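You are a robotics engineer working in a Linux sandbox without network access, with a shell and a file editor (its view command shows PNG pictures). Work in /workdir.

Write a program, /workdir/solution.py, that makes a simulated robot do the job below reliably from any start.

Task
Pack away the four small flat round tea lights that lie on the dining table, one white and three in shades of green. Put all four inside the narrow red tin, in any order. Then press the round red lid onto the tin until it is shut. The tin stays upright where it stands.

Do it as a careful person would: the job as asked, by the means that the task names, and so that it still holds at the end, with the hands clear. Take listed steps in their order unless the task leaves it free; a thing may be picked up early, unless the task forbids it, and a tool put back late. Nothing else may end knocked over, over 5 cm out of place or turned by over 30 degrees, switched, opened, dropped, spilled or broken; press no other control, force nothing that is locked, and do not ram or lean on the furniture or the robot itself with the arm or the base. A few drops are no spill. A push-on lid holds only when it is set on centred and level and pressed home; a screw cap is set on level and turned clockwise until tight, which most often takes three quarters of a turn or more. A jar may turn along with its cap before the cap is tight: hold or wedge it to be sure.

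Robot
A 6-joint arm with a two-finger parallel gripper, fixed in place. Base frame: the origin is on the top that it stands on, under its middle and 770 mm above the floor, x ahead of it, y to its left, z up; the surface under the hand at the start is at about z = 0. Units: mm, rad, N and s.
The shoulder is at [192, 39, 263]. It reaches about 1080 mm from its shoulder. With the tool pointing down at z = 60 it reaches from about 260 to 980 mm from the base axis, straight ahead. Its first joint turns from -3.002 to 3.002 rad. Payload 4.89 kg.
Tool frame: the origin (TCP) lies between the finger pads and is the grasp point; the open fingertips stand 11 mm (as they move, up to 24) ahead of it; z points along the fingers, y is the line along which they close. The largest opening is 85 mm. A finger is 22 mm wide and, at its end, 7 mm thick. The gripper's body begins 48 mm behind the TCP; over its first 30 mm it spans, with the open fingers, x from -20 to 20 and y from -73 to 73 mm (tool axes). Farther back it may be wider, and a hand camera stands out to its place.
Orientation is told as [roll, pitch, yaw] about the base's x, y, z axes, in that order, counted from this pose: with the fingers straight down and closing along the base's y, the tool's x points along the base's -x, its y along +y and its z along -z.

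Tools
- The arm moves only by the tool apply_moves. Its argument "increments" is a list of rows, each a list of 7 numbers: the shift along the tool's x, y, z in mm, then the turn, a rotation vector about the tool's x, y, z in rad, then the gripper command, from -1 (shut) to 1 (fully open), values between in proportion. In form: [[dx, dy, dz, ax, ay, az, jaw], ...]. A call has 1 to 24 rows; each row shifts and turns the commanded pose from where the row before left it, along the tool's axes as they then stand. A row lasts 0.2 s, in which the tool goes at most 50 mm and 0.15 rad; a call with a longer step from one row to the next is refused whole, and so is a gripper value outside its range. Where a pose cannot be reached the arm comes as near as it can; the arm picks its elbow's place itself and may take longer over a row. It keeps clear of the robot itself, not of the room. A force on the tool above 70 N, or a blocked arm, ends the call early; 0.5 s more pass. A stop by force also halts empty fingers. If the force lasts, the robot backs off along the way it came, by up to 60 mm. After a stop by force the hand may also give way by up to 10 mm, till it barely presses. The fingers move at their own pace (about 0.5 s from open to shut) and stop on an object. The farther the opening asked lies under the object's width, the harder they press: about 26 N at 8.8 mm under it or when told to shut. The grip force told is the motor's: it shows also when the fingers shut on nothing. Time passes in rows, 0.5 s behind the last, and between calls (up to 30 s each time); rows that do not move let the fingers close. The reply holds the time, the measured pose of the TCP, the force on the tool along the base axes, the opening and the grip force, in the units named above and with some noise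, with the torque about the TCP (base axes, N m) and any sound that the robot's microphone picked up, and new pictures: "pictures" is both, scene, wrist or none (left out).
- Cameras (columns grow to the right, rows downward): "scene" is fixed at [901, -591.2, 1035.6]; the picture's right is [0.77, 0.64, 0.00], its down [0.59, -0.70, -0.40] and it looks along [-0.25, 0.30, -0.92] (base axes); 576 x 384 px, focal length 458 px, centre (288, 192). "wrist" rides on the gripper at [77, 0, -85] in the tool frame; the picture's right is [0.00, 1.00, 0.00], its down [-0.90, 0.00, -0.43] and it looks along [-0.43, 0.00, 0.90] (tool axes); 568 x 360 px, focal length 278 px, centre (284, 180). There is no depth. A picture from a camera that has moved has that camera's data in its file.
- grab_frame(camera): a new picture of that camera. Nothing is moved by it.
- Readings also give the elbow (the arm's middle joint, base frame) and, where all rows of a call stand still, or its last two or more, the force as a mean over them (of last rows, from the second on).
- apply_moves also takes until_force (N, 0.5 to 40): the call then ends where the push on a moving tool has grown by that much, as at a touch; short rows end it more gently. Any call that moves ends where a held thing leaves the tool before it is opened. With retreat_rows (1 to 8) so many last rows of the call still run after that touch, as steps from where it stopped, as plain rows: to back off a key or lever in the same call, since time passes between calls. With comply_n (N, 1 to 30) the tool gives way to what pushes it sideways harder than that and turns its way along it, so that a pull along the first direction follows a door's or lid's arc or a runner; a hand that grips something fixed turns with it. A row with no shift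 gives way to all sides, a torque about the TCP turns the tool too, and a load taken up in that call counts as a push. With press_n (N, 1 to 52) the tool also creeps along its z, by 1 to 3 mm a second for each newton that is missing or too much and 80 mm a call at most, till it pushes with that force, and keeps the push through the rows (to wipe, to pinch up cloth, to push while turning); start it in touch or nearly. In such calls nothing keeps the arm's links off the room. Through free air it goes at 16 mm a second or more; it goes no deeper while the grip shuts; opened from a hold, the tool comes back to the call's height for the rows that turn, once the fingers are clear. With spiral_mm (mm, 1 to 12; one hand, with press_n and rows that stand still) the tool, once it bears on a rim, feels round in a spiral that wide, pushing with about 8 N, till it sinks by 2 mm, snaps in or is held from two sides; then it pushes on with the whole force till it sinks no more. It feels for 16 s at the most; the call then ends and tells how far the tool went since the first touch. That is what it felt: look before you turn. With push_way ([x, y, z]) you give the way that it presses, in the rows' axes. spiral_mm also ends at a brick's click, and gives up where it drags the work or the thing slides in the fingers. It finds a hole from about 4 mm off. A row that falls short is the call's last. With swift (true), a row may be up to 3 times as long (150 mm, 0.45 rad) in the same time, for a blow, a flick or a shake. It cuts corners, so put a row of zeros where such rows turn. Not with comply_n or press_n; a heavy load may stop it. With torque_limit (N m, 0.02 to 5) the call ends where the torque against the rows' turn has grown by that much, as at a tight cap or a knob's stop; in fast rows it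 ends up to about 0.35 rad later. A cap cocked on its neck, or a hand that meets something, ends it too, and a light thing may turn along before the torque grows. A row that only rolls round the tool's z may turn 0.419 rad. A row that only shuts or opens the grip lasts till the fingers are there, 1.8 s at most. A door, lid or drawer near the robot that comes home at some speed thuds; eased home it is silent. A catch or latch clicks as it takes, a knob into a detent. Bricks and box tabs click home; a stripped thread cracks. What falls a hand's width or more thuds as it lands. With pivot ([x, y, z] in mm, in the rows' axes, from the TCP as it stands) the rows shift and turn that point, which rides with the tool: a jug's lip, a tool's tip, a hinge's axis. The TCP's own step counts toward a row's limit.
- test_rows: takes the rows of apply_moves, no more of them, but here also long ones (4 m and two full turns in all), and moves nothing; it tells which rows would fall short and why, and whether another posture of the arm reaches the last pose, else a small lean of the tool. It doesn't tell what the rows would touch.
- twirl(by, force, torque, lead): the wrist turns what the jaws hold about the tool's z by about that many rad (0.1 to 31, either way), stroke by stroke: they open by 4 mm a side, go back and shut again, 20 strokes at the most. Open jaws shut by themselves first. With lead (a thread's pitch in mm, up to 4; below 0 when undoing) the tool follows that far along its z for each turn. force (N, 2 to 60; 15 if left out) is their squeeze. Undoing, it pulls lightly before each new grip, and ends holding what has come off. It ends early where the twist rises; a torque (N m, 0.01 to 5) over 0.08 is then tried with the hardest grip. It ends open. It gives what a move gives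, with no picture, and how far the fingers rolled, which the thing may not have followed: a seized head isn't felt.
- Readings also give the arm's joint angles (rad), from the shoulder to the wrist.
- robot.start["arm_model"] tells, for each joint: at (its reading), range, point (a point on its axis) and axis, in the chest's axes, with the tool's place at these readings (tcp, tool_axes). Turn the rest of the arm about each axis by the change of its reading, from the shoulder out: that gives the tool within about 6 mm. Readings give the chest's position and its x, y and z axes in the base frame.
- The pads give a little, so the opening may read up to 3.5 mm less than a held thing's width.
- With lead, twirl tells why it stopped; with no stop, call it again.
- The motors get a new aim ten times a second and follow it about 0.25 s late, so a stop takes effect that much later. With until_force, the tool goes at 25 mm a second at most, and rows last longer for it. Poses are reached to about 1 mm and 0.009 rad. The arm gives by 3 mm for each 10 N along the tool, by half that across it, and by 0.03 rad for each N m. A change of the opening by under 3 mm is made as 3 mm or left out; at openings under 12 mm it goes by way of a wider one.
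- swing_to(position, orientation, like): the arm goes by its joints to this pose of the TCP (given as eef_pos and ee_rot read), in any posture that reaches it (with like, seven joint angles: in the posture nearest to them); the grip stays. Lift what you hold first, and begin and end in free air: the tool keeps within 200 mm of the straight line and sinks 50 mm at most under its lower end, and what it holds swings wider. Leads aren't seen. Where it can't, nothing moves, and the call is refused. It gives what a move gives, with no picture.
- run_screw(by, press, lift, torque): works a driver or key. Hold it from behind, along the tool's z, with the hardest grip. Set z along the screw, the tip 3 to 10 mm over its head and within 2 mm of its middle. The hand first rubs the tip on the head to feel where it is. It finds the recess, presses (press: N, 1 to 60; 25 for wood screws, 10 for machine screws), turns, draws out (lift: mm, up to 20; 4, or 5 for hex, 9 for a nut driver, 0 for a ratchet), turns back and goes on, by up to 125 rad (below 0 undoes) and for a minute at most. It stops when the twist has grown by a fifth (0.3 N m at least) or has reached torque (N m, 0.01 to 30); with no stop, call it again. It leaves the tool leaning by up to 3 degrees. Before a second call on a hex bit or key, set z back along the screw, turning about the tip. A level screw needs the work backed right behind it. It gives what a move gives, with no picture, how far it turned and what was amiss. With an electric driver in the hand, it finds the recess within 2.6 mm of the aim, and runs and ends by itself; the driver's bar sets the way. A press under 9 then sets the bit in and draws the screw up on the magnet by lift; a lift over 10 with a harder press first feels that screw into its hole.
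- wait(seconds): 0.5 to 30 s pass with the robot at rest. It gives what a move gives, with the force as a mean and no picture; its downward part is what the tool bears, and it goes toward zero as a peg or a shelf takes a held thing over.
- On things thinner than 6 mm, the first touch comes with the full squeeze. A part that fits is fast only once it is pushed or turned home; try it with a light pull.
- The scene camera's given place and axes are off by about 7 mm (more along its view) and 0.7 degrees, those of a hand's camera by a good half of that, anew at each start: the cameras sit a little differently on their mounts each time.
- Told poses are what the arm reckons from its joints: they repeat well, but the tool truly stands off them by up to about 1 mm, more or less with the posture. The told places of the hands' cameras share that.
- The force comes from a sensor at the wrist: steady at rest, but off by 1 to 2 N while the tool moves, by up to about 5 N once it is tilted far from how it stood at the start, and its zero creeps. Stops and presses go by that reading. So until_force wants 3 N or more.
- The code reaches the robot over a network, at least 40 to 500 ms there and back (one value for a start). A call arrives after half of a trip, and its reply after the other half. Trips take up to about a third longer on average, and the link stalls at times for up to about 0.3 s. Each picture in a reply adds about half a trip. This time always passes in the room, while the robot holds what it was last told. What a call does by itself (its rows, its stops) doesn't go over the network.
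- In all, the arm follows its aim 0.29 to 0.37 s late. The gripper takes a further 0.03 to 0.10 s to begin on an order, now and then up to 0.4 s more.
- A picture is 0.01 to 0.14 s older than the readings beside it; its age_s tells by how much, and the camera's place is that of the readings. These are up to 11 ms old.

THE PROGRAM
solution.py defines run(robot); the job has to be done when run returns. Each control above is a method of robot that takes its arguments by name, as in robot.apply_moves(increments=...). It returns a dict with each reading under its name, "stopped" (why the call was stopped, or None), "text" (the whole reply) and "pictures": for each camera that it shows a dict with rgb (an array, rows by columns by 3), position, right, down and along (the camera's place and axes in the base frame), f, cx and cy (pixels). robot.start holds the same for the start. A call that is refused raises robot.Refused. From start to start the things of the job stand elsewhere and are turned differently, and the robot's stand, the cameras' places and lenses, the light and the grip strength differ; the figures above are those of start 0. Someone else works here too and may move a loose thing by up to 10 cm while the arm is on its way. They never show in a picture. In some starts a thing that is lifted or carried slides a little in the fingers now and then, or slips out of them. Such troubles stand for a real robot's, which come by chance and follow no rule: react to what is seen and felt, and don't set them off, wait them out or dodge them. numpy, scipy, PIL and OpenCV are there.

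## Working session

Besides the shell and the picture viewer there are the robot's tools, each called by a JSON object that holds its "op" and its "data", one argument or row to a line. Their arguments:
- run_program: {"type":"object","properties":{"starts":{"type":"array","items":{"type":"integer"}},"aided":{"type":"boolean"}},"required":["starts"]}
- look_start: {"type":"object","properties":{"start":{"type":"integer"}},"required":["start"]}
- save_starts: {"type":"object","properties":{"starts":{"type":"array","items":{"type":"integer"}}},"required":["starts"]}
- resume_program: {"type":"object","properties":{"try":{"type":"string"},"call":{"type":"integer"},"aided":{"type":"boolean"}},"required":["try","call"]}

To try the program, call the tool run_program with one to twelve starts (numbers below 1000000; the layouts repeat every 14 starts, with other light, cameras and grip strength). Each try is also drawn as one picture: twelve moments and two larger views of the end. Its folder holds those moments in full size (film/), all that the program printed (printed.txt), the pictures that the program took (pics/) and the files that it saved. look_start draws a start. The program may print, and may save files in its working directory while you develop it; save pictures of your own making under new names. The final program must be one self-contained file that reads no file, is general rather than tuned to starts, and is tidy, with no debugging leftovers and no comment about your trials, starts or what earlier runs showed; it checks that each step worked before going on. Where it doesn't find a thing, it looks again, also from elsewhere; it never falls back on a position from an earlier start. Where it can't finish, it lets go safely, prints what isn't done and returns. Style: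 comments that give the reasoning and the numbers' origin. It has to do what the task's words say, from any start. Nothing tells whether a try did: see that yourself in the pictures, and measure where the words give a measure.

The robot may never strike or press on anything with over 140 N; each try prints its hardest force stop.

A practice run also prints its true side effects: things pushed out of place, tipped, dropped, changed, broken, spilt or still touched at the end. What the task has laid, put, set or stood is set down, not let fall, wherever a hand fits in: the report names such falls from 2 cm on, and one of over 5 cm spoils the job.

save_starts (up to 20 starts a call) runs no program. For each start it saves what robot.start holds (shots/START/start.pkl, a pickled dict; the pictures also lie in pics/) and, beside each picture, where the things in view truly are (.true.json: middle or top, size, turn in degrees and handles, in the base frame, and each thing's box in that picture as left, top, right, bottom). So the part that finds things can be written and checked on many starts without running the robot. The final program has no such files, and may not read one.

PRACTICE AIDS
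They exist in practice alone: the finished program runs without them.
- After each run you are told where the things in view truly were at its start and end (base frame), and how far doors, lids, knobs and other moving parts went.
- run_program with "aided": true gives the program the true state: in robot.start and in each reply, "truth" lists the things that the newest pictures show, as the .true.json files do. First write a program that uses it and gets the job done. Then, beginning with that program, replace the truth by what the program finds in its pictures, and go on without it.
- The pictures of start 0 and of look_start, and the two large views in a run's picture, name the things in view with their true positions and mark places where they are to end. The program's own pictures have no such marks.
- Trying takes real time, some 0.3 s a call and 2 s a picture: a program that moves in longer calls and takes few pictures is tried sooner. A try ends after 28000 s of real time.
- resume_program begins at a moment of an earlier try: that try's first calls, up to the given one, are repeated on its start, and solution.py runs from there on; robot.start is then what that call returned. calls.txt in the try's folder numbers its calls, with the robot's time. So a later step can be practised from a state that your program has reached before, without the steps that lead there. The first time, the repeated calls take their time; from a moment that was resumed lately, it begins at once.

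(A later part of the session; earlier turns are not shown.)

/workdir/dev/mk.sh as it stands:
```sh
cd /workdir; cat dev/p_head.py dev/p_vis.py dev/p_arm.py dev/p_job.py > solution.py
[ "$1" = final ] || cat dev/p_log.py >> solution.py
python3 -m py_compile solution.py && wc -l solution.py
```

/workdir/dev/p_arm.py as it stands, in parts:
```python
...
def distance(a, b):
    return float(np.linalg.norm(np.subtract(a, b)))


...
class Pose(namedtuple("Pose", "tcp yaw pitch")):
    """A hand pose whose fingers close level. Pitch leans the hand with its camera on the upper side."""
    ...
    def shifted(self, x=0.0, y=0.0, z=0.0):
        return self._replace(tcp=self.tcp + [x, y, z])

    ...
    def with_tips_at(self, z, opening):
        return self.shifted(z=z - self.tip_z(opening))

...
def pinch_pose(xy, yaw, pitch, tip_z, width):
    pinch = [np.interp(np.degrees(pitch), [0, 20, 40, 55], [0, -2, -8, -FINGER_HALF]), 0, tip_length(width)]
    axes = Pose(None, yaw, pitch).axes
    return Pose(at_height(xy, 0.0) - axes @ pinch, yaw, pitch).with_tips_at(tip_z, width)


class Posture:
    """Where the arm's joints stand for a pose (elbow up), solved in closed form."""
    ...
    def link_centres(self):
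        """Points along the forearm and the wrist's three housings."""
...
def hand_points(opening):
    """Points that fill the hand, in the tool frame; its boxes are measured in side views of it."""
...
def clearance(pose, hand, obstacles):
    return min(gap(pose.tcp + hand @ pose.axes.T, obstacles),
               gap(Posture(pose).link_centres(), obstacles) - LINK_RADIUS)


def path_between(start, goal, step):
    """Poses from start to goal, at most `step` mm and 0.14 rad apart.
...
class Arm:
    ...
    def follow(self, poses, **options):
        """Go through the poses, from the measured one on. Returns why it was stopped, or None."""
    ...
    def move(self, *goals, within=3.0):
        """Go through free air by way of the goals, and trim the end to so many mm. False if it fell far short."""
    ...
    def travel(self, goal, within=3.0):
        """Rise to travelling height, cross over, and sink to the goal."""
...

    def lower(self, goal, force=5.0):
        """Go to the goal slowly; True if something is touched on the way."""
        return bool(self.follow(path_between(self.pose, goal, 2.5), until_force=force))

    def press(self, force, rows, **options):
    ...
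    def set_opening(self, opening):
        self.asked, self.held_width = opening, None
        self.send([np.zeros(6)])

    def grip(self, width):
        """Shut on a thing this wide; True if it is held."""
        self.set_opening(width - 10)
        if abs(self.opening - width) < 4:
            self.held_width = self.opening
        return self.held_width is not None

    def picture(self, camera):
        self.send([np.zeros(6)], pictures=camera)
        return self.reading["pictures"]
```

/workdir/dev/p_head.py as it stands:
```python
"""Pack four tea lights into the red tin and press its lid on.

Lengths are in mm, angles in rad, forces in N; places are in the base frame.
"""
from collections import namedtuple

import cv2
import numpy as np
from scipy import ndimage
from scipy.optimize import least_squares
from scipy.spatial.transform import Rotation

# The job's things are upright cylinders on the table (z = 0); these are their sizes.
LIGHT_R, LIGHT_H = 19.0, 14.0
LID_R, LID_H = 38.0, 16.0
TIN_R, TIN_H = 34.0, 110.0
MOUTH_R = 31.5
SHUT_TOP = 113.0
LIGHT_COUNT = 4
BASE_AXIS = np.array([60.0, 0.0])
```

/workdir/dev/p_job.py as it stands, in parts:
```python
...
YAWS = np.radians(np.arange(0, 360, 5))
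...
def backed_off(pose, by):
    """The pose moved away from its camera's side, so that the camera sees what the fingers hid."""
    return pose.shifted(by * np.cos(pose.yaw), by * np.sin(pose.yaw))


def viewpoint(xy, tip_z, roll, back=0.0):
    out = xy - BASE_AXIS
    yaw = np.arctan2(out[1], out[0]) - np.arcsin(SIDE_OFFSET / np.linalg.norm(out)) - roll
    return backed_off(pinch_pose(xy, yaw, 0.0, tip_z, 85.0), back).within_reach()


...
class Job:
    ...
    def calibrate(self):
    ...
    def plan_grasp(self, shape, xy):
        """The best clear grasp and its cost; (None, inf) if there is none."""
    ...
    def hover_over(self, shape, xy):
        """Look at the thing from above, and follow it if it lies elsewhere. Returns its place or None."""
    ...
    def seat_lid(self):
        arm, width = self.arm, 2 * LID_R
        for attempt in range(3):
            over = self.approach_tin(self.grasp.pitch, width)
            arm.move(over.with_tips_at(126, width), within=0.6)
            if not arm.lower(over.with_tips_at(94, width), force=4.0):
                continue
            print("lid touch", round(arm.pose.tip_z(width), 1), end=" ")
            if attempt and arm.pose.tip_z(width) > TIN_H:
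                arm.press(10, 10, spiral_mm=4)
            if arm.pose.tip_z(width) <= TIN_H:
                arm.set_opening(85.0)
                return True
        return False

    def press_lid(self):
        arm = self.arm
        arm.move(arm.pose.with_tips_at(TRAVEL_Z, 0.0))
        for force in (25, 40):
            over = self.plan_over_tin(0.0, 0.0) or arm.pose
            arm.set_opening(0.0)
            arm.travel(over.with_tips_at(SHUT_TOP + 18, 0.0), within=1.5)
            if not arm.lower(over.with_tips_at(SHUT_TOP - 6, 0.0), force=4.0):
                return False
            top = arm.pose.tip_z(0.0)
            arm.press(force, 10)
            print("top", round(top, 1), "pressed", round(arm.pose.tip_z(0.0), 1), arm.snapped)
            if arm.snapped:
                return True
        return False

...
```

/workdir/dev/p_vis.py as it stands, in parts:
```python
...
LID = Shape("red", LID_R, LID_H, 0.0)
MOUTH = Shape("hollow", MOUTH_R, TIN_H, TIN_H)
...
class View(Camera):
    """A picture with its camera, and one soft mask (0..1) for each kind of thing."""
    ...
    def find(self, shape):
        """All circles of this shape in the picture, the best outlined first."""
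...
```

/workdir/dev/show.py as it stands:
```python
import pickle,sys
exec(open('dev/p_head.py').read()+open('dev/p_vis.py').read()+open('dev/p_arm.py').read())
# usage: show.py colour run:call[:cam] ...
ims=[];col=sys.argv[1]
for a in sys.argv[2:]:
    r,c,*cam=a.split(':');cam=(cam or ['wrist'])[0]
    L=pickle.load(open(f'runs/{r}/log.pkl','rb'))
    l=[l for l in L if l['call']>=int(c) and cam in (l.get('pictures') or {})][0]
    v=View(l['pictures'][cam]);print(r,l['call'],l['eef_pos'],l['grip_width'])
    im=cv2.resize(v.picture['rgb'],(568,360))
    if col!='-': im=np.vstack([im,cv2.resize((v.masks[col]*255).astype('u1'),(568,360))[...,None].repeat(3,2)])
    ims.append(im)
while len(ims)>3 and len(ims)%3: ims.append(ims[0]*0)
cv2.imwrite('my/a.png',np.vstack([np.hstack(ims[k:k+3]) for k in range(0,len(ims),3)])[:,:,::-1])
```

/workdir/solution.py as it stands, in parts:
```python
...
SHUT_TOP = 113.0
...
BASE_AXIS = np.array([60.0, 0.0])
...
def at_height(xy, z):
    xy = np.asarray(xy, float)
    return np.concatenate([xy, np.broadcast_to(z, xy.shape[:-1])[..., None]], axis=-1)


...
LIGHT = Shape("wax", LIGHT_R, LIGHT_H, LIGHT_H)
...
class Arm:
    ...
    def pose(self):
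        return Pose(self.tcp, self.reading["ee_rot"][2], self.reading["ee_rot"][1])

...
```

```bash
cd /workdir && cat > dev/t_lid.py <<'E'
import pickle,sys,numpy as np
for d in sys.argv[1:]:
    L=pickle.load(open('runs/'+d+'/log.pkl','rb'))
    print(d)
    for l in L[-9:]:
        a=l.get('args',{})
        t=[(t['centre'],t['tilt'],t['foot_top_z']) for t in l.get('truth',[]) if t['name']=='storage tin lid']
        print('  ',l['call'],l['eef_pos'],l['contact_force'],l['grip_width'],l.get('heard'),{k:v for k,v in a.items() if k not in('increments','push_way')},t if l.get('pictures') else '')
E
python3 dev/t_lid.py 013_start26 013_start28 013_start29; python3 - <<'E'
import pickle
L=pickle.load(open('/workdir/runs/013_start26/log.pkl','rb'));print(L[-2]['text'])
E
```

```text
013_start26
   83 [318.9, -514.3, 115.2] [0.3, -0.5, 1.6] 76.4 None {'until_force': 4.0} 
   84 [318.9, -514.4, 115.1] [-0.1, -0.6, 0.3] 85.3 snap {} 
   85 [318.6, -512.8, 164.4] [0.4, -0.3, -0.4] 85.3 None {} 
   86 [318.7, -512.9, 164.4] [0.1, -0.4, -0.2] 0.0 None {} 
   87 [318.1, -513.7, 156.2] [0.6, -0.3, 1.2] 0.0 None {} 
   88 [319.0, -514.0, 138.4] [0.2, -0.4, 0.7] 0.0 None {'until_force': 4.0} 
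   89 [319.5, -514.9, 137.7] [-2.1, 3.1, 24.3] 0.0 None {'press_n': 25} 
   90 [319.0, -514.5, 214.4] [0.2, -0.1, -0.8] 0.0 None {} 
   91 [319.5, -514.4, 224.3] [0.4, -0.8, -0.7] 0.0 None {} 
013_start28
   88 [821.1, -185.5, 114.7] [-0.2, -0.2, 0.7] 76.0 None {'until_force': 4.0} 
   89 [821.1, -185.5, 114.6] [-0.2, 0.4, -0.1] 85.2 snap {} 
   90 [821.2, -185.4, 164.7] [0.1, 0.6, -0.7] 85.2 None {} 
   91 [821.2, -185.5, 164.5] [0.2, 0.7, -1.0] 0.0 None {} 
   92 [821.4, -186.6, 156.1] [0.0, 0.0, -0.1] 0.0 None {} 
   93 [821.5, -186.6, 137.3] [-0.5, 0.1, 0.6] 0.0 None {'until_force': 4.0} 
   94 [822.6, -186.6, 136.6] [-4.5, 1.2, 24.6] 0.0 None {'press_n': 25} 
   95 [821.4, -186.9, 211.4] [0.0, 0.3, -0.5] 0.0 None {} 
   96 [822.6, -186.6, 224.7] [-0.1, -0.1, -0.9] 0.0 None {} 
013_start29
   78 [837.5, 338.3, 115.5] [0.3, -0.6, 1.1] 76.0 None {'until_force': 4.0} 
   79 [837.5, 338.4, 115.5] [0.9, -0.6, 0.2] 84.7 None {} 
   80 [837.2, 337.7, 164.4] [0.3, 0.4, -0.4] 84.7 None {} 
   81 [837.1, 337.7, 164.3] [0.5, 0.6, -0.6] 0.0 None {} 
   82 [837.4, 337.7, 156.1] [0.9, -0.5, 0.3] 0.0 None {} 
   83 [837.5, 337.9, 137.3] [0.7, 0.2, 0.9] 0.0 None {'until_force': 4.0} 
   84 [838.5, 337.9, 135.4] [-3.9, -2.2, 24.5] 0.0 snap {'press_n': 25} 
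   85 [837.9, 338.5, 210.9] [0.9, 0.0, -0.2] 0.0 None {} 
   86 [839.0, 338.3, 224.7] [0.5, -0.1, -0.2] 0.0 None {} 
time_s: 163.0
eef_pos: [319.0, -514.5, 214.4]
ee_rot: [0.004, -0.006, -1.304]
contact_force: [0.2, -0.1, -0.8]
ft_torque: [0.05, 0.02, -0.05]
grip_width: 0.0
grasp_force: 19.5
joint angles: [-1.34, 0.309, 0.0, 1.834, 2.147, 1.567, -0.037]
elbow: [96.1, -124.0, 667.9]
joints allow a turn about the tool's z of: [2.967, -2.967]
chest position: [-0.3, -0.0, 263.0]
chest axes: [[1.0, 0.0, 0.0], [0.0, 1.0, 0.0], [0.0, 0.0, 1.0]]
```

View /workdir/runs/013_start26/film.png

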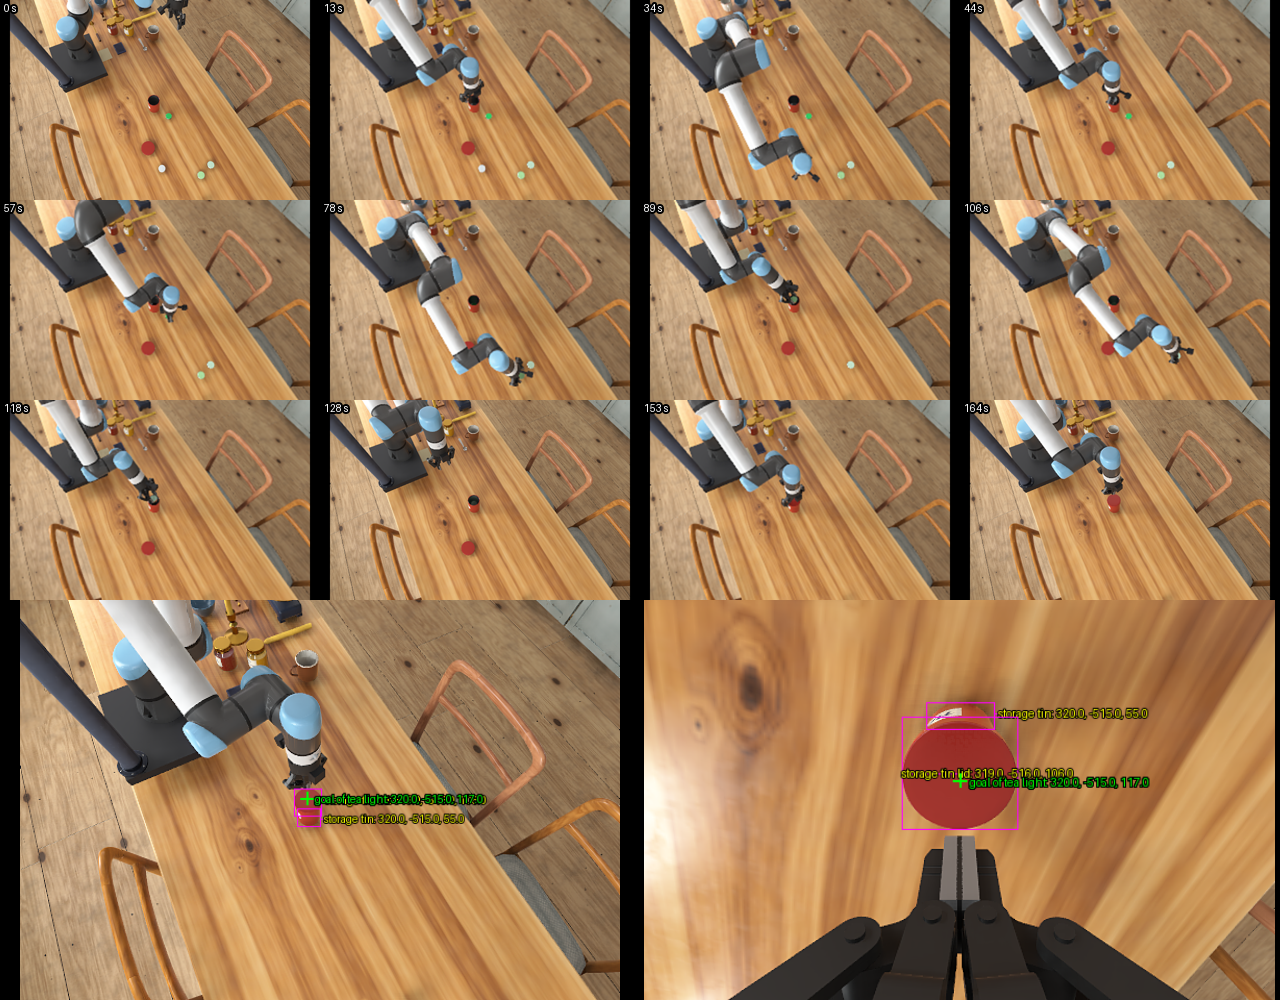

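```bash
cd /workdir && python3 - <<'E'
p='dev/p_arm.py';s=open(p).read()
s=s.replace('''    def lower(self, goal, force=5.0):
        """Go to the goal slowly; True if something is touched on the way."""
        return bool(self.follow(path_between(self.pose, goal, 2.5), until_force=force))
''','''    def lower(self, goal, step=2.5):
        """Go to the goal slowly, so many mm a row; True if something is touched on the way."""
        return bool(self.follow(path_between(self.pose, goal, step), until_force=4.0))
''')
open(p,'w').write(s)
p='dev/p_job.py';s=open(p).read()
s=s.replace("arm.move(over.with_tips_at(126, width), within=0.6)","arm.move(over.with_tips_at(125, width), within=0.6)")
s=s.replace("arm.lower(over.with_tips_at(94, width), force=4.0)","arm.lower(over.with_tips_at(96, width), step=1.25)")
s=s.replace("arm.lower(over.with_tips_at(SHUT_TOP - 6, 0.0), force=4.0)","arm.lower(over.with_tips_at(SHUT_TOP - 6, 0.0), step=1.25)")
open(p,'w').write(s)
E
cat > dev/x_flip.py <<'E'
def _run(robot):
    job = Job(robot); arm = job.arm
    job.calibrate()
    lights = sorted(job.places[LIGHT], key=lambda p: distance(p, BASE_AXIS))
    for k, (xy, back, z) in enumerate(zip(lights[:3], (-75, -40, -75), (75, 34, 75))):
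        arm.asked = 56
        xy = job.hover_over(LIGHT, xy)
        out = xy - BASE_AXIS
        yaw0 = np.arctan2(out[1], out[0])
        best = None
        for yaw in YAWS:
            g = pinch_pose(xy, yaw, np.radians(50), 2.5, 38)
            r = Pose(at_height(xy, z), yaw, np.radians(back))
            obs = np.array([[*job.tin, 34, 110]])
            if all(Posture(p).reachable for p in (g, r, r.shifted(z=120), g.shifted(z=120))):
                c = min(clearance(p, hand_points(56), obs) for p in (g, r))
                c = min(c, min(Posture(p).link_centres()[:, 2].min() - 50 for p in (g, r)))
                if best is None or c > best[0]: best = c, g, r
        c, g, r = best
        print(k, xy, c)
        if c < 5: continue
        arm.travel(g.shifted(z=25)); arm.lower(g); arm.grip(38)
        arm.move(g.shifted(z=150), r.shifted(z=130), r.shifted(z=20)); arm.lower(r)
        arm.set_opening(56)
        arm.move(r.shifted(z=150))
        arm.travel(viewpoint(xy, 140, 0.0)); arm.picture("both")
        print(arm.reading.get('call'), [(t['centre'], t['tilt']) for t in arm.reading['truth'] if t['name'] == 'tea light' and distance(t['centre'][:2], xy) < 120], robot.n)
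        arm.travel(viewpoint(xy, 60, 0.0)); arm.picture("wrist")
E
sh dev/mk.sh; cat dev/x_flip.py >> solution.py
```

```text
763 solution.py
```

{"op": "run_program", "data": {
  "starts": [5,25],
  "aided": true
}}

```text
start 5: the program ran to its end; ended at 99 s after 42 calls; force stops 0; side effects: none; picture: runs/014_start5/film.png
truly, at the start (base frame, mm): tea light middle [297.0, -512.0, 7.0], turned -81.0 degrees; storage tin middle [435.0, -500.0, 55.0], turned -143.0 degrees; tea light middle [512.0, -632.0, 7.0], turned 55.0 degrees; tea light middle [402.0, -879.0, 7.0], turned -153.0 degrees; tea light middle [200.0, -750.0, 7.0], turned 180.0 degrees
truly, at the end (base frame, mm): tea light middle [297.0, -512.0, 7.0], turned -81.0 degrees; tea light middle [513.0, -635.0, 7.0], turned 171.0 degrees; tea light middle [402.0, -879.0, 7.0], turned -153.0 degrees; tea light middle [178.0, -768.0, 19.0], turned -94.0 degrees; storage tin lid middle [180.0, -620.0, 8.0], turned 180.0 degrees; salt dish middle [300.0, -1010.0, 14.0], turned 180.0 degrees
0 [ 296.60735578 -511.20715445] -9.111391470387918
1 [ 199.4799592  -748.88575148] 131.36730330921353
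None [([178.0, -768.0, 19.0], 90)] 23
2 [ 511.77620043 -630.5004654 ] 46.23847583926762
None [([513.0, -635.0, 7.0], 180)] 40

start 25: the program crashed; ended at 125 s after 46 calls; force stops 0; side effects: none; picture: runs/014_start25/film.png
truly, at the start (base frame, mm): tea light middle [85.0, 791.0, 7.0], turned 79.0 degrees; storage tin middle [223.0, 692.0, 55.0], turned -174.0 degrees; tea light middle [311.0, 884.0, 7.0], turned 32.0 degrees; tea light middle [157.0, 584.0, 7.0], turned -64.0 degrees; tea light middle [389.0, 672.0, 7.0], turned -45.0 degrees; storage tin lid middle [311.0, 566.0, 8.0], turned -45.0 degrees
truly, at the end (base frame, mm): tea light middle [156.0, 816.0, 7.0], turned 88.0 degrees; storage tin middle [223.0, 692.0, 55.0], turned -174.0 degrees; tea light middle [311.0, 884.0, 7.0], turned 32.0 degrees; tea light middle [161.0, 586.0, 7.0], turned -179.0 degrees; tea light middle [390.0, 653.0, 19.0], turned 6.0 degrees; storage tin lid middle [311.0, 566.0, 8.0], turned -45.0 degrees
0 [157.9448742  582.95043556] 20.395200379250085
None [([161.0, 586.0, 7.0], 180)] 22
1 [389.81945293 670.38164891] 56.57869683197541
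None [([390.0, 653.0, 19.0], 90)] 35
2 [ 85.97400378 789.27175972] 20.218162769463262
      [46 stopped stopped in row 1: the arm was blocked (arm near the robot's ]
Traceback (most recent call last):
  File "solution.py", line 762, in run
    try: _run(spy)
         ~~~~^^^^^
  File "solution.py", line 788, in _run
    arm.move(r.shifted(z=150))
    ~~~~~~~~^^^^^^^^^^^^^^^^^^
  File "solution.py", line 373, in move
    raise Blocked(stopped)
<run_path>.Blocked: stopped in row 1: the arm was blocked (arm near the robot's body); the commanded pose is now the measured one
```

```bash
cd /workdir && python3 dev/show.py wax 014_start5:23 014_start5:40 014_start5:42 014_start25:22 014_start25:35 014_start25:37; python3 - <<'E'
import pickle,sys
exec(open('dev/p_head.py').read()+open('dev/p_vis.py').read()+open('dev/p_arm.py').read())
for r,c in (('014_start5',23),('014_start5',40),('014_start5',42),('014_start25',22),('014_start25',24),('014_start25',35)):
    l=[l for l in pickle.load(open(f'runs/{r}/log.pkl','rb')) if l['call']==c][0]
    for cam,p in l['pictures'].items():
        print(r,c,cam,[(x.xy.round().tolist(),round(x.radius,1),round(x.support,2)) for x in View(p).find(LIGHT)])
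E
python3 - <<'E'
import cv2
a=cv2.imread('/workdir/my/a.png');cv2.imwrite('/workdir/my/a.png',cv2.resize(a,None,fx=.75,fy=.75,interpolation=cv2.INTER_AREA))
E
```

```text
014_start5 23 [199.4, -748.3, 149.9] 56.2
014_start5 40 [511.3, -630.1, 151.4] 56.2
014_start5 42 [511.4, -630.9, 70.6] 56.2
014_start25 22 [158.2, 583.1, 150.9] 56.3
014_start25 35 [389.5, 670.6, 151.2] 56.0
014_start25 37 [389.5, 670.6, 71.2] 56.0
014_start5 23 scene [([401.0, -884.0], np.float64(18.5), np.float64(1.0)), ([512.0, -637.0], np.float64(19.2), np.float64(1.0)), ([297.0, -517.0], np.float64(18.5), np.float64(1.0)), ([231.0, -633.0], np.float64(20.5), np.float64(0.49)), ([249.0, -771.0], np.float64(21.7), np.float64(0.42)), ([-6.0, -665.0], np.float64(19.2), np.float64(0.39)), ([756.0, -869.0], np.float64(17.0), np.float64(0.35)), ([406.0, -103.0], np.float64(18.0), np.float64(0.35))]
014_start5 23 wrist [([398.0, -883.0], np.float64(19.1), np.float64(0.86))]
014_start5 40 scene [([401.0, -884.0], np.float64(18.5), np.float64(1.0)), ([297.0, -517.0], np.float64(18.5), np.float64(1.0)), ([631.0, -486.0], np.float64(20.3), np.float64(0.47)), ([731.0, -651.0], np.float64(18.2), np.float64(0.44)), ([655.0, -645.0], np.float64(17.5), np.float64(0.4)), ([756.0, -867.0], np.float64(17.0), np.float64(0.38)), ([758.0, -784.0], np.float64(18.4), np.float64(0.38)), ([650.0, -670.0], np.float64(17.4), np.float64(0.35))]
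014_start5 40 wrist [([514.0, -639.0], np.float64(18.5), np.float64(1.0)), ([404.0, -879.0], np.float64(18.2), np.float64(0.51))]
014_start5 42 wrist [([514.0, -638.0], np.float64(18.4), np.float64(1.0))]
014_start25 22 scene [([400.0, 679.0], np.float64(19.1), np.float64(1.0)), ([92.0, 799.0], np.float64(18.9), np.float64(1.0)), ([321.0, 894.0], np.float64(19.0), np.float64(1.0))]
014_start25 22 wrist [([164.0, 581.0], np.float64(17.9), np.float64(1.0))]
014_start25 24 wrist [([163.0, 580.0], np.float64(17.9), np.float64(1.0))]
014_start25 35 scene [([169.0, 592.0], np.float64(17.8), np.float64(1.0)), ([92.0, 799.0], np.float64(18.8), np.float64(1.0)), ([321.0, 894.0], np.float64(19.0), np.float64(1.0)), ([452.0, 514.0], np.float64(19.8), np.float64(0.33))]
014_start25 35 wrist [([316.0, 875.0], np.float64(18.6), np.float64(0.89))]
```

View /workdir/my/a.png

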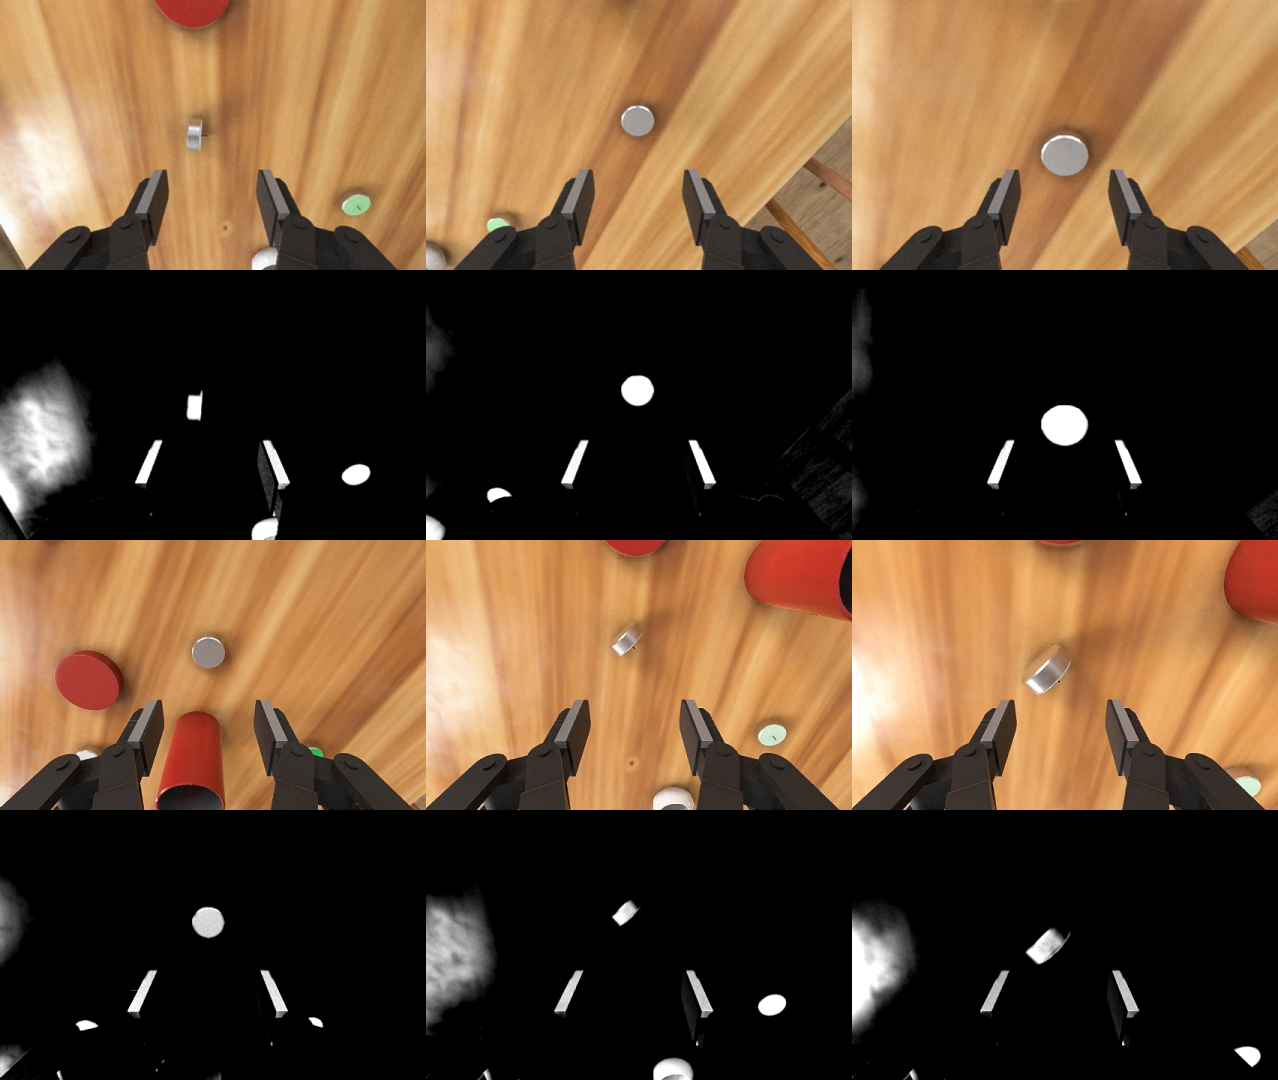

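```bash
cd /workdir && sh dev/mk.sh && cat > dev/t_mc.py <<'E'
import pickle,json,glob,sys,time
import numpy as np
from multiprocessing import Pool
exec(open('dev/p_head.py').read()+open('dev/p_vis.py').read()+open('dev/p_arm.py').read()+open('dev/p_job.py').read())
def layout(k):
    best={}
    for s in range(k,80,14):
        T=json.load(open(glob.glob(f'shots/{s}/pics/*scene*.true.json')[0]))['things']
        for n in('tea light','storage tin','storage tin lid'):
            v=[np.array(t['centre'][:2]) for t in T if t['name']==n]
            if len(v)>len(best.get(n,[])): best[n]=v
    return best
class R:
    def __init__(s,k): s.start=pickle.load(open(f'shots/{k}/start.pkl','rb'))
def work(k):
    b=layout(k);job=Job(R(k));rng=np.random.default_rng(k);tin=b['storage tin'][0];lid=b['storage tin lid'][0]
    res={'moved':[],'bytin':[],'lid':[]};t0=time.time();n=0
    for mode in res:
      for i in range(16):
        a=rng.uniform(0,6.283);u=np.array([np.cos(a),np.sin(a)])
        lights=list(b['tea light']);l=lid;shape=LIGHT
        if mode=='moved': xy=lights.pop(i%4)+u*rng.uniform(40,100)
        elif mode=='bytin': lights=[];xy=tin+u*rng.uniform(54,70)
        else: lights=[];shape=LID;xy=lid+u*rng.uniform(40,100) if i%2 else tin+u*rng.uniform(73,90);l=xy
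        r=shape.radius
        if distance(xy,tin)<34+r or (shape is LIGHT and distance(xy,lid)<57) or any(distance(xy,o)<38 for o in lights): continue
        job.places={MOUTH:[tin],LID:[l],LIGHT:lights+([xy] if shape is LIGHT else [])}
        g,c=job.plan_grasp(shape,xy);n+=1
        res[mode].append((g is not None,round(distance(xy,BASE_AXIS)),round(distance(xy,tin))))
    return k,{m:(len(v),[x[1:] for x in v if not x[0]]) for m,v in res.items()},round((time.time()-t0)/n,2)
with Pool(4) as p:
    for r in p.map(work,range(14)): print(r)
E
nproc; python3 dev/t_mc.py
```

```text
763 solution.py
2multiprocessing.pool.RemoteTraceback: 
"""
Traceback (most recent call last):
  File "/workdir/dev/t_mc.py", line 16, in work
    b=layout(k);job=Job(R(k));rng=np.random.default_rng(k);tin=b['storage tin'][0];lid=b['storage tin lid'][0]
                                                                                       ~^^^^^^^^^^^^^^^^^^^
KeyError: 'storage tin lid'
"""

The above exception was the direct cause of the following exception:

Traceback (most recent call last):
  File "/workdir/dev/t_mc.py", line 32, in <module>
    for r in p.map(work,range(14)): print(r)
             ~~~~~^^^^^^^^^^^^^^^^
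KeyError: 'storage tin lid'
```

```bash
cd /workdir && python3 - <<'E'
s=open('dev/t_mc.py').read()
s=s.replace("    return best\n","""    if 'storage tin lid' not in best:
        for s in range(k,80,14):
            v=View(R(s).start['pictures']['scene']);c=v.find(LID);m=v.find(MOUTH)
            if c and c[0].support>.8: best['storage tin lid']=[c[0].xy+best['storage tin'][0]-m[0].xy];break
    return best
""").replace('Pool(4)','Pool(2)')
open('dev/t_mc.py','w').write(s)
E
OMP_NUM_THREADS=1 python3 dev/t_mc.py
```

```text
(0, {'moved': (15, [(1092, 320)]), 'bytin': (16, []), 'lid': (16, [])}, 0.12)
(1, {'moved': (15, [(1090, 243), (1100, 262)]), 'bytin': (16, [(909, 62), (906, 67)]), 'lid': (16, [])}, 0.15)
(2, {'moved': (16, []), 'bytin': (16, []), 'lid': (16, [])}, 0.12)
(3, {'moved': (13, []), 'bytin': (16, []), 'lid': (16, [])}, 0.13)
(4, {'moved': (16, []), 'bytin': (16, []), 'lid': (16, [])}, 0.12)
(5, {'moved': (15, []), 'bytin': (16, []), 'lid': (16, [])}, 0.11)
(6, {'moved': (15, [(1072, 299)]), 'bytin': (16, []), 'lid': (16, [])}, 0.12)
(7, {'moved': (15, []), 'bytin': (16, []), 'lid': (16, [])}, 0.12)
(8, {'moved': (12, [(1068, 192)]), 'bytin': (15, [(926, 59), (932, 60), (902, 55), (933, 66), (929, 56), (937, 64)]), 'lid': (13, [(952, 83), (937, 80)])}, 0.19)
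(9, {'moved': (14, []), 'bytin': (16, []), 'lid': (16, [])}, 0.14)
(10, {'moved': (14, []), 'bytin': (16, []), 'lid': (16, [])}, 0.12)
(11, {'moved': (15, []), 'bytin': (16, []), 'lid': (16, [])}, 0.12)
(12, {'moved': (14, [(1089, 543), (1077, 517)]), 'bytin': (16, []), 'lid': (16, [])}, 0.13)
(13, {'moved': (16, [(1067, 216)]), 'bytin': (16, [(929, 64), (911, 58), (934, 63)]), 'lid': (16, [])}, 0.13)
```

```bash
cd /workdir && cat > dev/t_moves.py <<'E'
import pickle,glob,numpy as np,sys
B=np.array([60,0])
for f in sorted(glob.glob(sys.argv[1]+'/log.pkl')):
    L=pickle.load(open(f,'rb'))
    if not L[0].get('truth'): continue
    first=[np.array(t['centre'][:2]) for t in L[0]['truth'] if t['name']=='tea light']
    known=list(first);lost=False;prev=None
    for l in L:
        if 'left the tool' in (l.get('stopped') or ''): lost=True
        if not l.get('pictures'): continue
        for t in l.get('truth',[]):
            c=np.array(t['centre'])
            if t['name']=='tea light' and c[2]<25 and all(np.linalg.norm(c[:2]-k)>8 for k in known):
                tin=[x['centre'] for x in L[0]['truth'] if x['name']=='storage tin'][0]
                if np.linalg.norm(c[:2]-tin[:2])<30: continue
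                o=min(first,key=lambda k:np.linalg.norm(k-c[:2]));known.append(c[:2])
                print(f[5:-8],'call',l['call'],'slip' if lost else 'move','d=%.0f'%np.linalg.norm(o-c[:2]),'r %.0f->%.0f'%(np.linalg.norm(o-B),np.linalg.norm(c[:2]-B)),'to tin %.0f'%np.linalg.norm(c[:2]-tin[:2]),'tilt',t['tilt'],c[2]);lost=False
E
python3 dev/t_moves.py 'runs/0[01][0139]_*'
```

```text
009_start0 call 40 move d=54 r 921->867 to tin 307 tilt 0 7.0
010_start2 call 14 move d=99 r 574->478 to tin 233 tilt 0 7.0
010_start3 call 14 move d=52 r 748->731 to tin 149 tilt 0 7.0
011_start11 call 14 move d=84 r 791->755 to tin 86 tilt 0 7.0
011_start16 call 29 move d=49 r 942->902 to tin 198 tilt 0 7.0
011_start19 call 33 slip d=121 r 763->699 to tin 222 tilt 0 7.0
011_start19 call 50 move d=71 r 777->728 to tin 108 tilt 0 7.0
011_start21 call 14 move d=86 r 748->740 to tin 121 tilt 0 7.0
013_start23 call 28 move d=61 r 880->908 to tin 89 tilt 0 7.0
013_start24 call 40 move d=79 r 887->921 to tin 379 tilt 0 7.0
013_start26 call 53 move d=61 r 1026->1028 to tin 452 tilt 0 7.0
013_start27 call 42 move d=64 r 892->939 to tin 92 tilt 0 7.0
013_start28 call 59 slip d=33 r 1030->1023 to tin 241 tilt 0 7.0
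013_start47 call 14 move d=78 r 564->564 to tin 215 tilt 0 7.0
013_start53 call 40 move d=81 r 592->660 to tin 106 tilt 0 7.0
```

```bash
cd /workdir && cat > dev/x_drop.py <<'E'
_approach = Job.approach_tin
_todo = {38.0: 1, 76.0: 1}
def approach(self, pitch, width):
    over = _approach(self, pitch, width)
    rng = np.random.default_rng(int(abs(self.arm.robot.start['eef_pos'][0]) * 10 + width))
    if _todo[width] and (width > 50 or self.packed == 2):
        _todo[width] -= 1
        d = rng.uniform(22, 50) if width < 50 else rng.uniform(0, 65)
        self.arm.move(backed_off(over, d))
        self.arm.set_opening(self.arm.opening + 9)
        self.arm.robot.wait(seconds=2)
        self.arm.move(self.arm.pose.shifted(z=80))
        self.arm.picture("both")
        name = 'tea light' if width < 50 else 'storage tin lid'
        print('DROP', name, round(d), [(np.round(np.array(t['centre']) - [*self.tin, 0]).tolist(), t['tilt']) for t in self.arm.reading['truth'] if t['name'] == name and distance(t['centre'][:2], self.tin) < 330 and all(distance(t['centre'][:2], p) > 20 for p in self.places[LIGHT])], 'call', self.arm.robot.n)
        raise Lost
    return over
Job.approach_tin = approach
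E
sed -i 's/print("LOST light".*/pass/; s/print("LOST lid".*/pass/; s/if self.packed < 4 or shape is not LIGHT: print("search".*/if reach == 400 and (self.packed < 4 or shape is not LIGHT): print("search", NAMES[shape])/' dev/p_job.py; sh dev/mk.sh; cat dev/x_drop.py >> solution.py
```

```text
763 solution.py
```

{"op": "run_program", "data": {
  "starts": [30,31,32,33,34,35,37,38],
  "aided": true
}}

```text
start 30: the program ran to its end; ended at 242 s after 131 calls; force stops 0; side effects: none; picture: runs/015_start30/film.png
truly, at the start (base frame, mm): tea light middle [100.0, 573.0, 7.0], turned -166.0 degrees; storage tin middle [179.0, 698.0, 55.0], turned 162.0 degrees; tea light middle [291.0, 913.0, 7.0], turned -44.0 degrees; tea light middle [298.0, 814.0, 7.0], turned 134.0 degrees; tea light middle [389.0, 672.0, 7.0], turned -45.0 degrees
truly, at the end (base frame, mm): storage tin middle [171.0, 700.0, 55.0], turned 163.0 degrees; storage tin lid middle [174.0, 701.0, 118.0], turned 10.0 degrees; salt dish middle [502.0, 926.0, 14.0], turned -45.0 degrees
DROP tea light 29 [([3.0, -30.0, 117.0], 0), ([1.0, -0.0, 25.0], 0), ([1.0, 1.0, 11.0], 0)] call 50
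release refused False (array([ 3.61479938, -7.8575094 ]), np.float64(0.4444444444444444))
search a tea light
DROP storage tin lid 17 [([41.0, 151.0, 8.0], 180)] call 99
lid touch 112.0 lid touch 111.9 top 111.0 pressed 110.4 False
top 111.4 pressed 110.1 False

start 31: the program ran to its end; ended at 839 s after 331 calls; force stops 0; side effects: none; picture: runs/015_start31/film.png
truly, at the start (base frame, mm): tea light middle [128.0, 853.0, 7.0], turned -78.0 degrees; storage tin middle [190.0, 689.0, 55.0], turned -139.0 degrees; tea light middle [214.0, 807.0, 7.0], turned 163.0 degrees; tea light middle [354.0, 884.0, 7.0], turned 150.0 degrees; tea light middle [389.0, 672.0, 7.0], turned -45.0 degrees
truly, at the end (base frame, mm): storage tin middle [199.0, 689.0, 55.0], turned -137.0 degrees; tea light middle [214.0, 635.0, 7.0], turned -95.0 degrees; tea light middle [201.0, 692.0, 39.0], turned 158.0 degrees; storage tin lid middle [245.0, 870.0, 8.0], turned -7.0 degrees; salt dish middle [502.0, 926.0, 14.0], turned -45.0 degrees; candle glass middle [615.0, 1025.0, 54.0], turned -45.0 degrees
DROP tea light 43 [([1.0, -1.0, 25.0], 0), ([24.0, -46.0, 18.0], 134), ([-0.0, -1.0, 11.0], 0)] call 50
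search a tea light
DROP storage tin lid 61 [([62.0, 176.0, 8.0], 180)] call 94
lid touch 112.3 lid touch 112.5 lid touch 112.4 search the lid
lid touch 112.1 lid touch 112.2 lid touch 112.5 search the lid
lid touch 112.7 lid touch 112.8 lid touch 112.7 search the lid
lid touch 113.3 lid touch 113.4 lid touch 113.5 search the lid
lid touch 113.9 lid touch 113.8 lid touch 113.9 search the lid
lid touch 113.4 lid touch 113.4 lid touch 113.4 search the lid
lid touch 112.8 lid touch 112.7 lid touch 112.9 Not done: the lid won't go on

start 32: the program ran to its end; ended at 870 s after 326 calls; force stops 0; side effects: none; picture: runs/015_start32/film.png
truly, at the start (base frame, mm): tea light middle [758.0, -35.0, 7.0], turned -145.0 degrees; storage tin middle [796.0, -331.0, 55.0], turned -118.0 degrees; tea light middle [1000.0, -239.0, 7.0], turned -46.0 degrees; tea light middle [979.0, -418.0, 7.0], turned 159.0 degrees; tea light middle [743.0, -459.0, 7.0], turned -135.0 degrees; cocoa mug middle [400.0, 371.0, 43.0], turned -135.0 degrees
truly, at the end (base frame, mm): storage tin middle [801.0, -328.0, 55.0], turned -111.0 degrees; tea light middle [802.0, -328.0, 53.0], turned 163.0 degrees; storage tin lid middle [907.0, -411.0, 8.0], turned -122.0 degrees; salt dish middle [997.0, -573.0, 14.0], turned -135.0 degrees; candle glass middle [1096.0, -686.0, 54.0], turned -135.0 degrees
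moved late a tea light None
DROP tea light 42 [([-2.0, 0.0, 11.0], 0), ([-148.0, 69.0, 7.0], 180), ([1.0, 1.0, 25.0], 0)] call 56
DROP storage tin lid 59 [([106.0, -75.0, 8.0], 180)] call 100
lid touch 113.0 lid touch 113.2 lid touch 110.8 search the lid
lid touch 112.3 lid touch 112.5 lid touch 112.3 search the lid
lid touch 113.0 lid touch 113.0 lid touch 113.1 search the lid
lid touch 113.4 lid touch 113.3 lid touch 111.6 search the lid
lid touch 113.3 lid touch 113.3 lid touch 111.3 search the lid
lid touch 112.6 lid touch 112.8 lid touch 112.8 search the lid
lid touch 112.3 lid touch 112.5 lid touch 111.6 Not done: the lid won't go on

start 33: the program ran to its end; ended at 264 s after 134 calls; force stops 0; side effects: none; picture: runs/015_start33/film.png
truly, at the start (base frame, mm): tea light middle [297.0, -512.0, 7.0], turned -81.0 degrees; storage tin middle [435.0, -500.0, 55.0], turned -143.0 degrees; tea light middle [512.0, -632.0, 7.0], turned 55.0 degrees; tea light middle [402.0, -879.0, 7.0], turned -153.0 degrees; tea light middle [200.0, -750.0, 7.0], turned 180.0 degrees
truly, at the end (base frame, mm): tea light middle [382.0, -475.0, 7.0], turned -109.0 degrees; storage tin middle [435.0, -500.0, 55.0], turned -143.0 degrees; tea light middle [430.0, -509.0, 25.0], turned 45.0 degrees; tea light middle [435.0, -500.0, 39.0], turned -145.0 degrees; storage tin lid middle [180.0, -620.0, 8.0], turned 180.0 degrees
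      [18 stopped stopped in row 7: the held thing left the tool; the commande]
DROP tea light 42 [([-52.0, 27.0, 7.0], 180), ([-4.0, -7.0, 25.0], 0), ([-0.0, 2.0, 11.0], 0)] call 60
search a tea light
moved late a tea light None
search a tea light
moved late a tea light None
search a tea light
moved late a tea light None
search a tea light
moved late a tea light None
search a tea light
moved late a tea light None
search a tea light
moved late a tea light None
search a tea light
moved late a tea light None
Not done: a tea light can't be taken

start 34: the program ran to its end; ended at 276 s after 135 calls; force stops 0; side effects: none; picture: runs/015_start34/film.png
truly, at the start (base frame, mm): tea light middle [886.0, 423.0, 7.0], turned 19.0 degrees; storage tin middle [751.0, 399.0, 55.0], turned -151.0 degrees; tea light middle [826.0, 514.0, 7.0], turned 49.0 degrees; tea light middle [951.0, 408.0, 7.0], turned -78.0 degrees; tea light middle [850.0, 200.0, 7.0], turned -90.0 degrees; storage tin lid middle [720.0, 180.0, 8.0], turned -90.0 degrees
truly, at the end (base frame, mm): storage tin middle [755.0, 399.0, 55.0], turned -156.0 degrees; storage tin lid middle [757.0, 401.0, 118.0], turned -66.0 degrees; salt dish middle [1110.0, 300.0, 14.0], turned -90.0 degrees
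DROP tea light 22 [([5.0, 10.0, 39.0], 180), ([1.0, -0.0, 25.0], 0)] call 51
search a tea light
DROP storage tin lid 64 [([144.0, 53.0, 8.0], 180)] call 95
lid touch 113.0 lid touch 113.0 lid touch 110.7 top 112.1 pressed 111.2 False
top 112.0 pressed 111.0 False

start 35: the program ran to its end; ended at 301 s after 128 calls; force stops 0; side effects: none; picture: runs/015_start35/film.png
truly, at the start (base frame, mm): tea light middle [186.0, 581.0, 7.0], turned 101.0 degrees; storage tin middle [205.0, 764.0, 55.0], turned 81.0 degrees; tea light middle [214.0, 903.0, 7.0], turned -95.0 degrees; tea light middle [374.0, 812.0, 7.0], turned -9.0 degrees; tea light middle [389.0, 672.0, 7.0], turned -45.0 degrees; storage tin lid middle [311.0, 566.0, 8.0], turned -45.0 degrees
truly, at the end (base frame, mm): storage tin middle [208.0, 768.0, 55.0], turned 80.0 degrees; tea light middle [212.0, 698.0, 19.0], turned 10.0 degrees; storage tin lid middle [210.0, 765.0, 118.0], turned -28.0 degrees; salt dish middle [502.0, 926.0, 14.0], turned -45.0 degrees
DROP tea light 42 [([0.0, 2.0, 25.0], 0), ([7.0, -64.0, 19.0], 90)] call 50
search a tea light
DROP storage tin lid 46 [([95.0, 179.0, 8.0], 180)] call 94
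lid touch 112.5 lid touch 112.5 top 111.6 pressed 110.9 False
top 111.7 pressed 110.5 False

start 37: the program ran to its end; ended at 316 s after 139 calls; force stops 0; side effects: none; picture: runs/015_start37/film.png
truly, at the start (base frame, mm): tea light middle [758.0, 470.0, 7.0], turned 157.0 degrees; storage tin middle [818.0, 312.0, 55.0], turned 112.0 degrees; tea light middle [969.0, 456.0, 7.0], turned -35.0 degrees; tea light middle [847.0, 394.0, 7.0], turned -156.0 degrees; tea light middle [1000.0, 200.0, 7.0], turned -90.0 degrees; cocoa mug middle [170.0, 545.0, 43.0], turned -90.0 degrees; lid middle [50.0, 420.0, 98.0], turned 8.0 degrees; teaspoon middle [190.0, 460.0, 4.0], turned 0.0 degrees; honey jar middle [50.0, 420.0, 51.0], turned 8.0 degrees
truly, at the end (base frame, mm): storage tin middle [811.0, 310.0, 55.0], turned 107.0 degrees; storage tin lid middle [818.0, 312.0, 112.0], turned -85.0 degrees
moved late a tea light None
DROP tea light 25 [([-25.0, 3.0, 117.0], 0), ([1.0, 1.0, 25.0], 0)] call 58
release refused False (array([-6.45113039, -2.16370215]), np.float64(0.5))
search a tea light
DROP storage tin lid 5 [([7.0, 2.0, 112.0], 15)] call 108
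search the lid
search the lid
search the lid
search the lid
search the lid
search the lid
search the lid
Not done: the lid won't go on

start 38: the program ran to its end; ended at 288 s after 130 calls; force stops 0; side effects: none; picture: runs/015_start38/film.png
truly, at the start (base frame, mm): tea light middle [897.0, -295.0, 7.0], turned -63.0 degrees; storage tin middle [621.0, -49.0, 55.0], turned -135.0 degrees; tea light middle [846.0, -332.0, 7.0], turned -27.0 degrees; tea light middle [858.0, -112.0, 7.0], turned -69.0 degrees; tea light middle [672.0, -389.0, 7.0], turned -135.0 degrees; storage tin lid middle [566.0, -311.0, 8.0], turned -135.0 degrees
truly, at the end (base frame, mm): tea light middle [572.0, -84.0, 7.0], turned -72.0 degrees; storage tin middle [621.0, -49.0, 55.0], turned -135.0 degrees; tea light middle [620.0, -50.0, 39.0], turned -2.0 degrees; storage tin lid middle [566.0, -311.0, 8.0], turned -135.0 degrees
DROP tea light 35 [([-48.0, -34.0, 7.0], 180), ([-0.0, 0.0, 25.0], 0)] call 50
search a tea light
search a tea light
search a tea light
search a tea light
search a tea light
search a tea light
search a tea light
search a tea light
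search a tea light
search a tea light
search a tea light
search a tea light
search a tea light
search a tea light
search a tea light
search a tea light
Not done: a tea light can't be taken
```

```bash
cd /workdir && python3 - <<'E'
import pickle,numpy as np
for r,a,b in (('015_start33',80,100),('015_start38',68,82),('015_start32',100,116)):
    L=pickle.load(open(f'runs/{r}/log.pkl','rb'))
    print(r,[(l['call'],round(l['eef_pos'][2]),round(np.degrees(l['ee_rot'][1]))) for l in L if a<=l['call']<=b and l.get('pictures')])
E
```

```text
015_start33 [(81, 165, 15), (83, 60, 15), (85, 165, 15), (87, 312, 0), (89, 165, 15), (91, 60, 15), (93, 165, 15), (95, 311, 0), (97, 165, 15), (99, 61, 15)]
015_start38 [(69, 166, 15), (71, 312, 0), (73, 164, 15), (75, 311, 0), (77, 166, 15), (79, 311, 0), (81, 166, 15)]
015_start32 [(100, 234, 0), (102, 234, 0), (104, 157, 10), (106, 51, 10), (111, 155, 10), (115, 156, 10)]
```

```bash
cd /workdir && python3 dev/show.py - 015_start33:81 015_start33:83 015_start38:69 015_start32:104 015_start32:106 015_start37:108 015_start30:50 015_start31:50 015_start35:50 && python3 - <<'E'
import cv2
a=cv2.imread('/workdir/my/a.png');cv2.imwrite('/workdir/my/a.png',cv2.resize(a,None,fx=.8,fy=.8,interpolation=cv2.INTER_AREA))
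E
```

```text
015_start33 81 [376.6, -473.1, 164.9] 55.5
015_start33 83 [378.0, -474.6, 60.3] 55.5
015_start38 69 [565.4, -85.7, 165.5] 55.5
015_start32 104 [903.7, -406.1, 156.8] 85.3
015_start32 106 [902.4, -406.7, 50.8] 85.3
015_start37 108 [815.7, 311.7, 233.7] 85.1
015_start30 50 [181.1, 668.2, 243.7] 46.8
015_start31 50 [207.5, 649.9, 243.4] 46.8
015_start35 50 [208.1, 720.9, 242.8] 46.8
```

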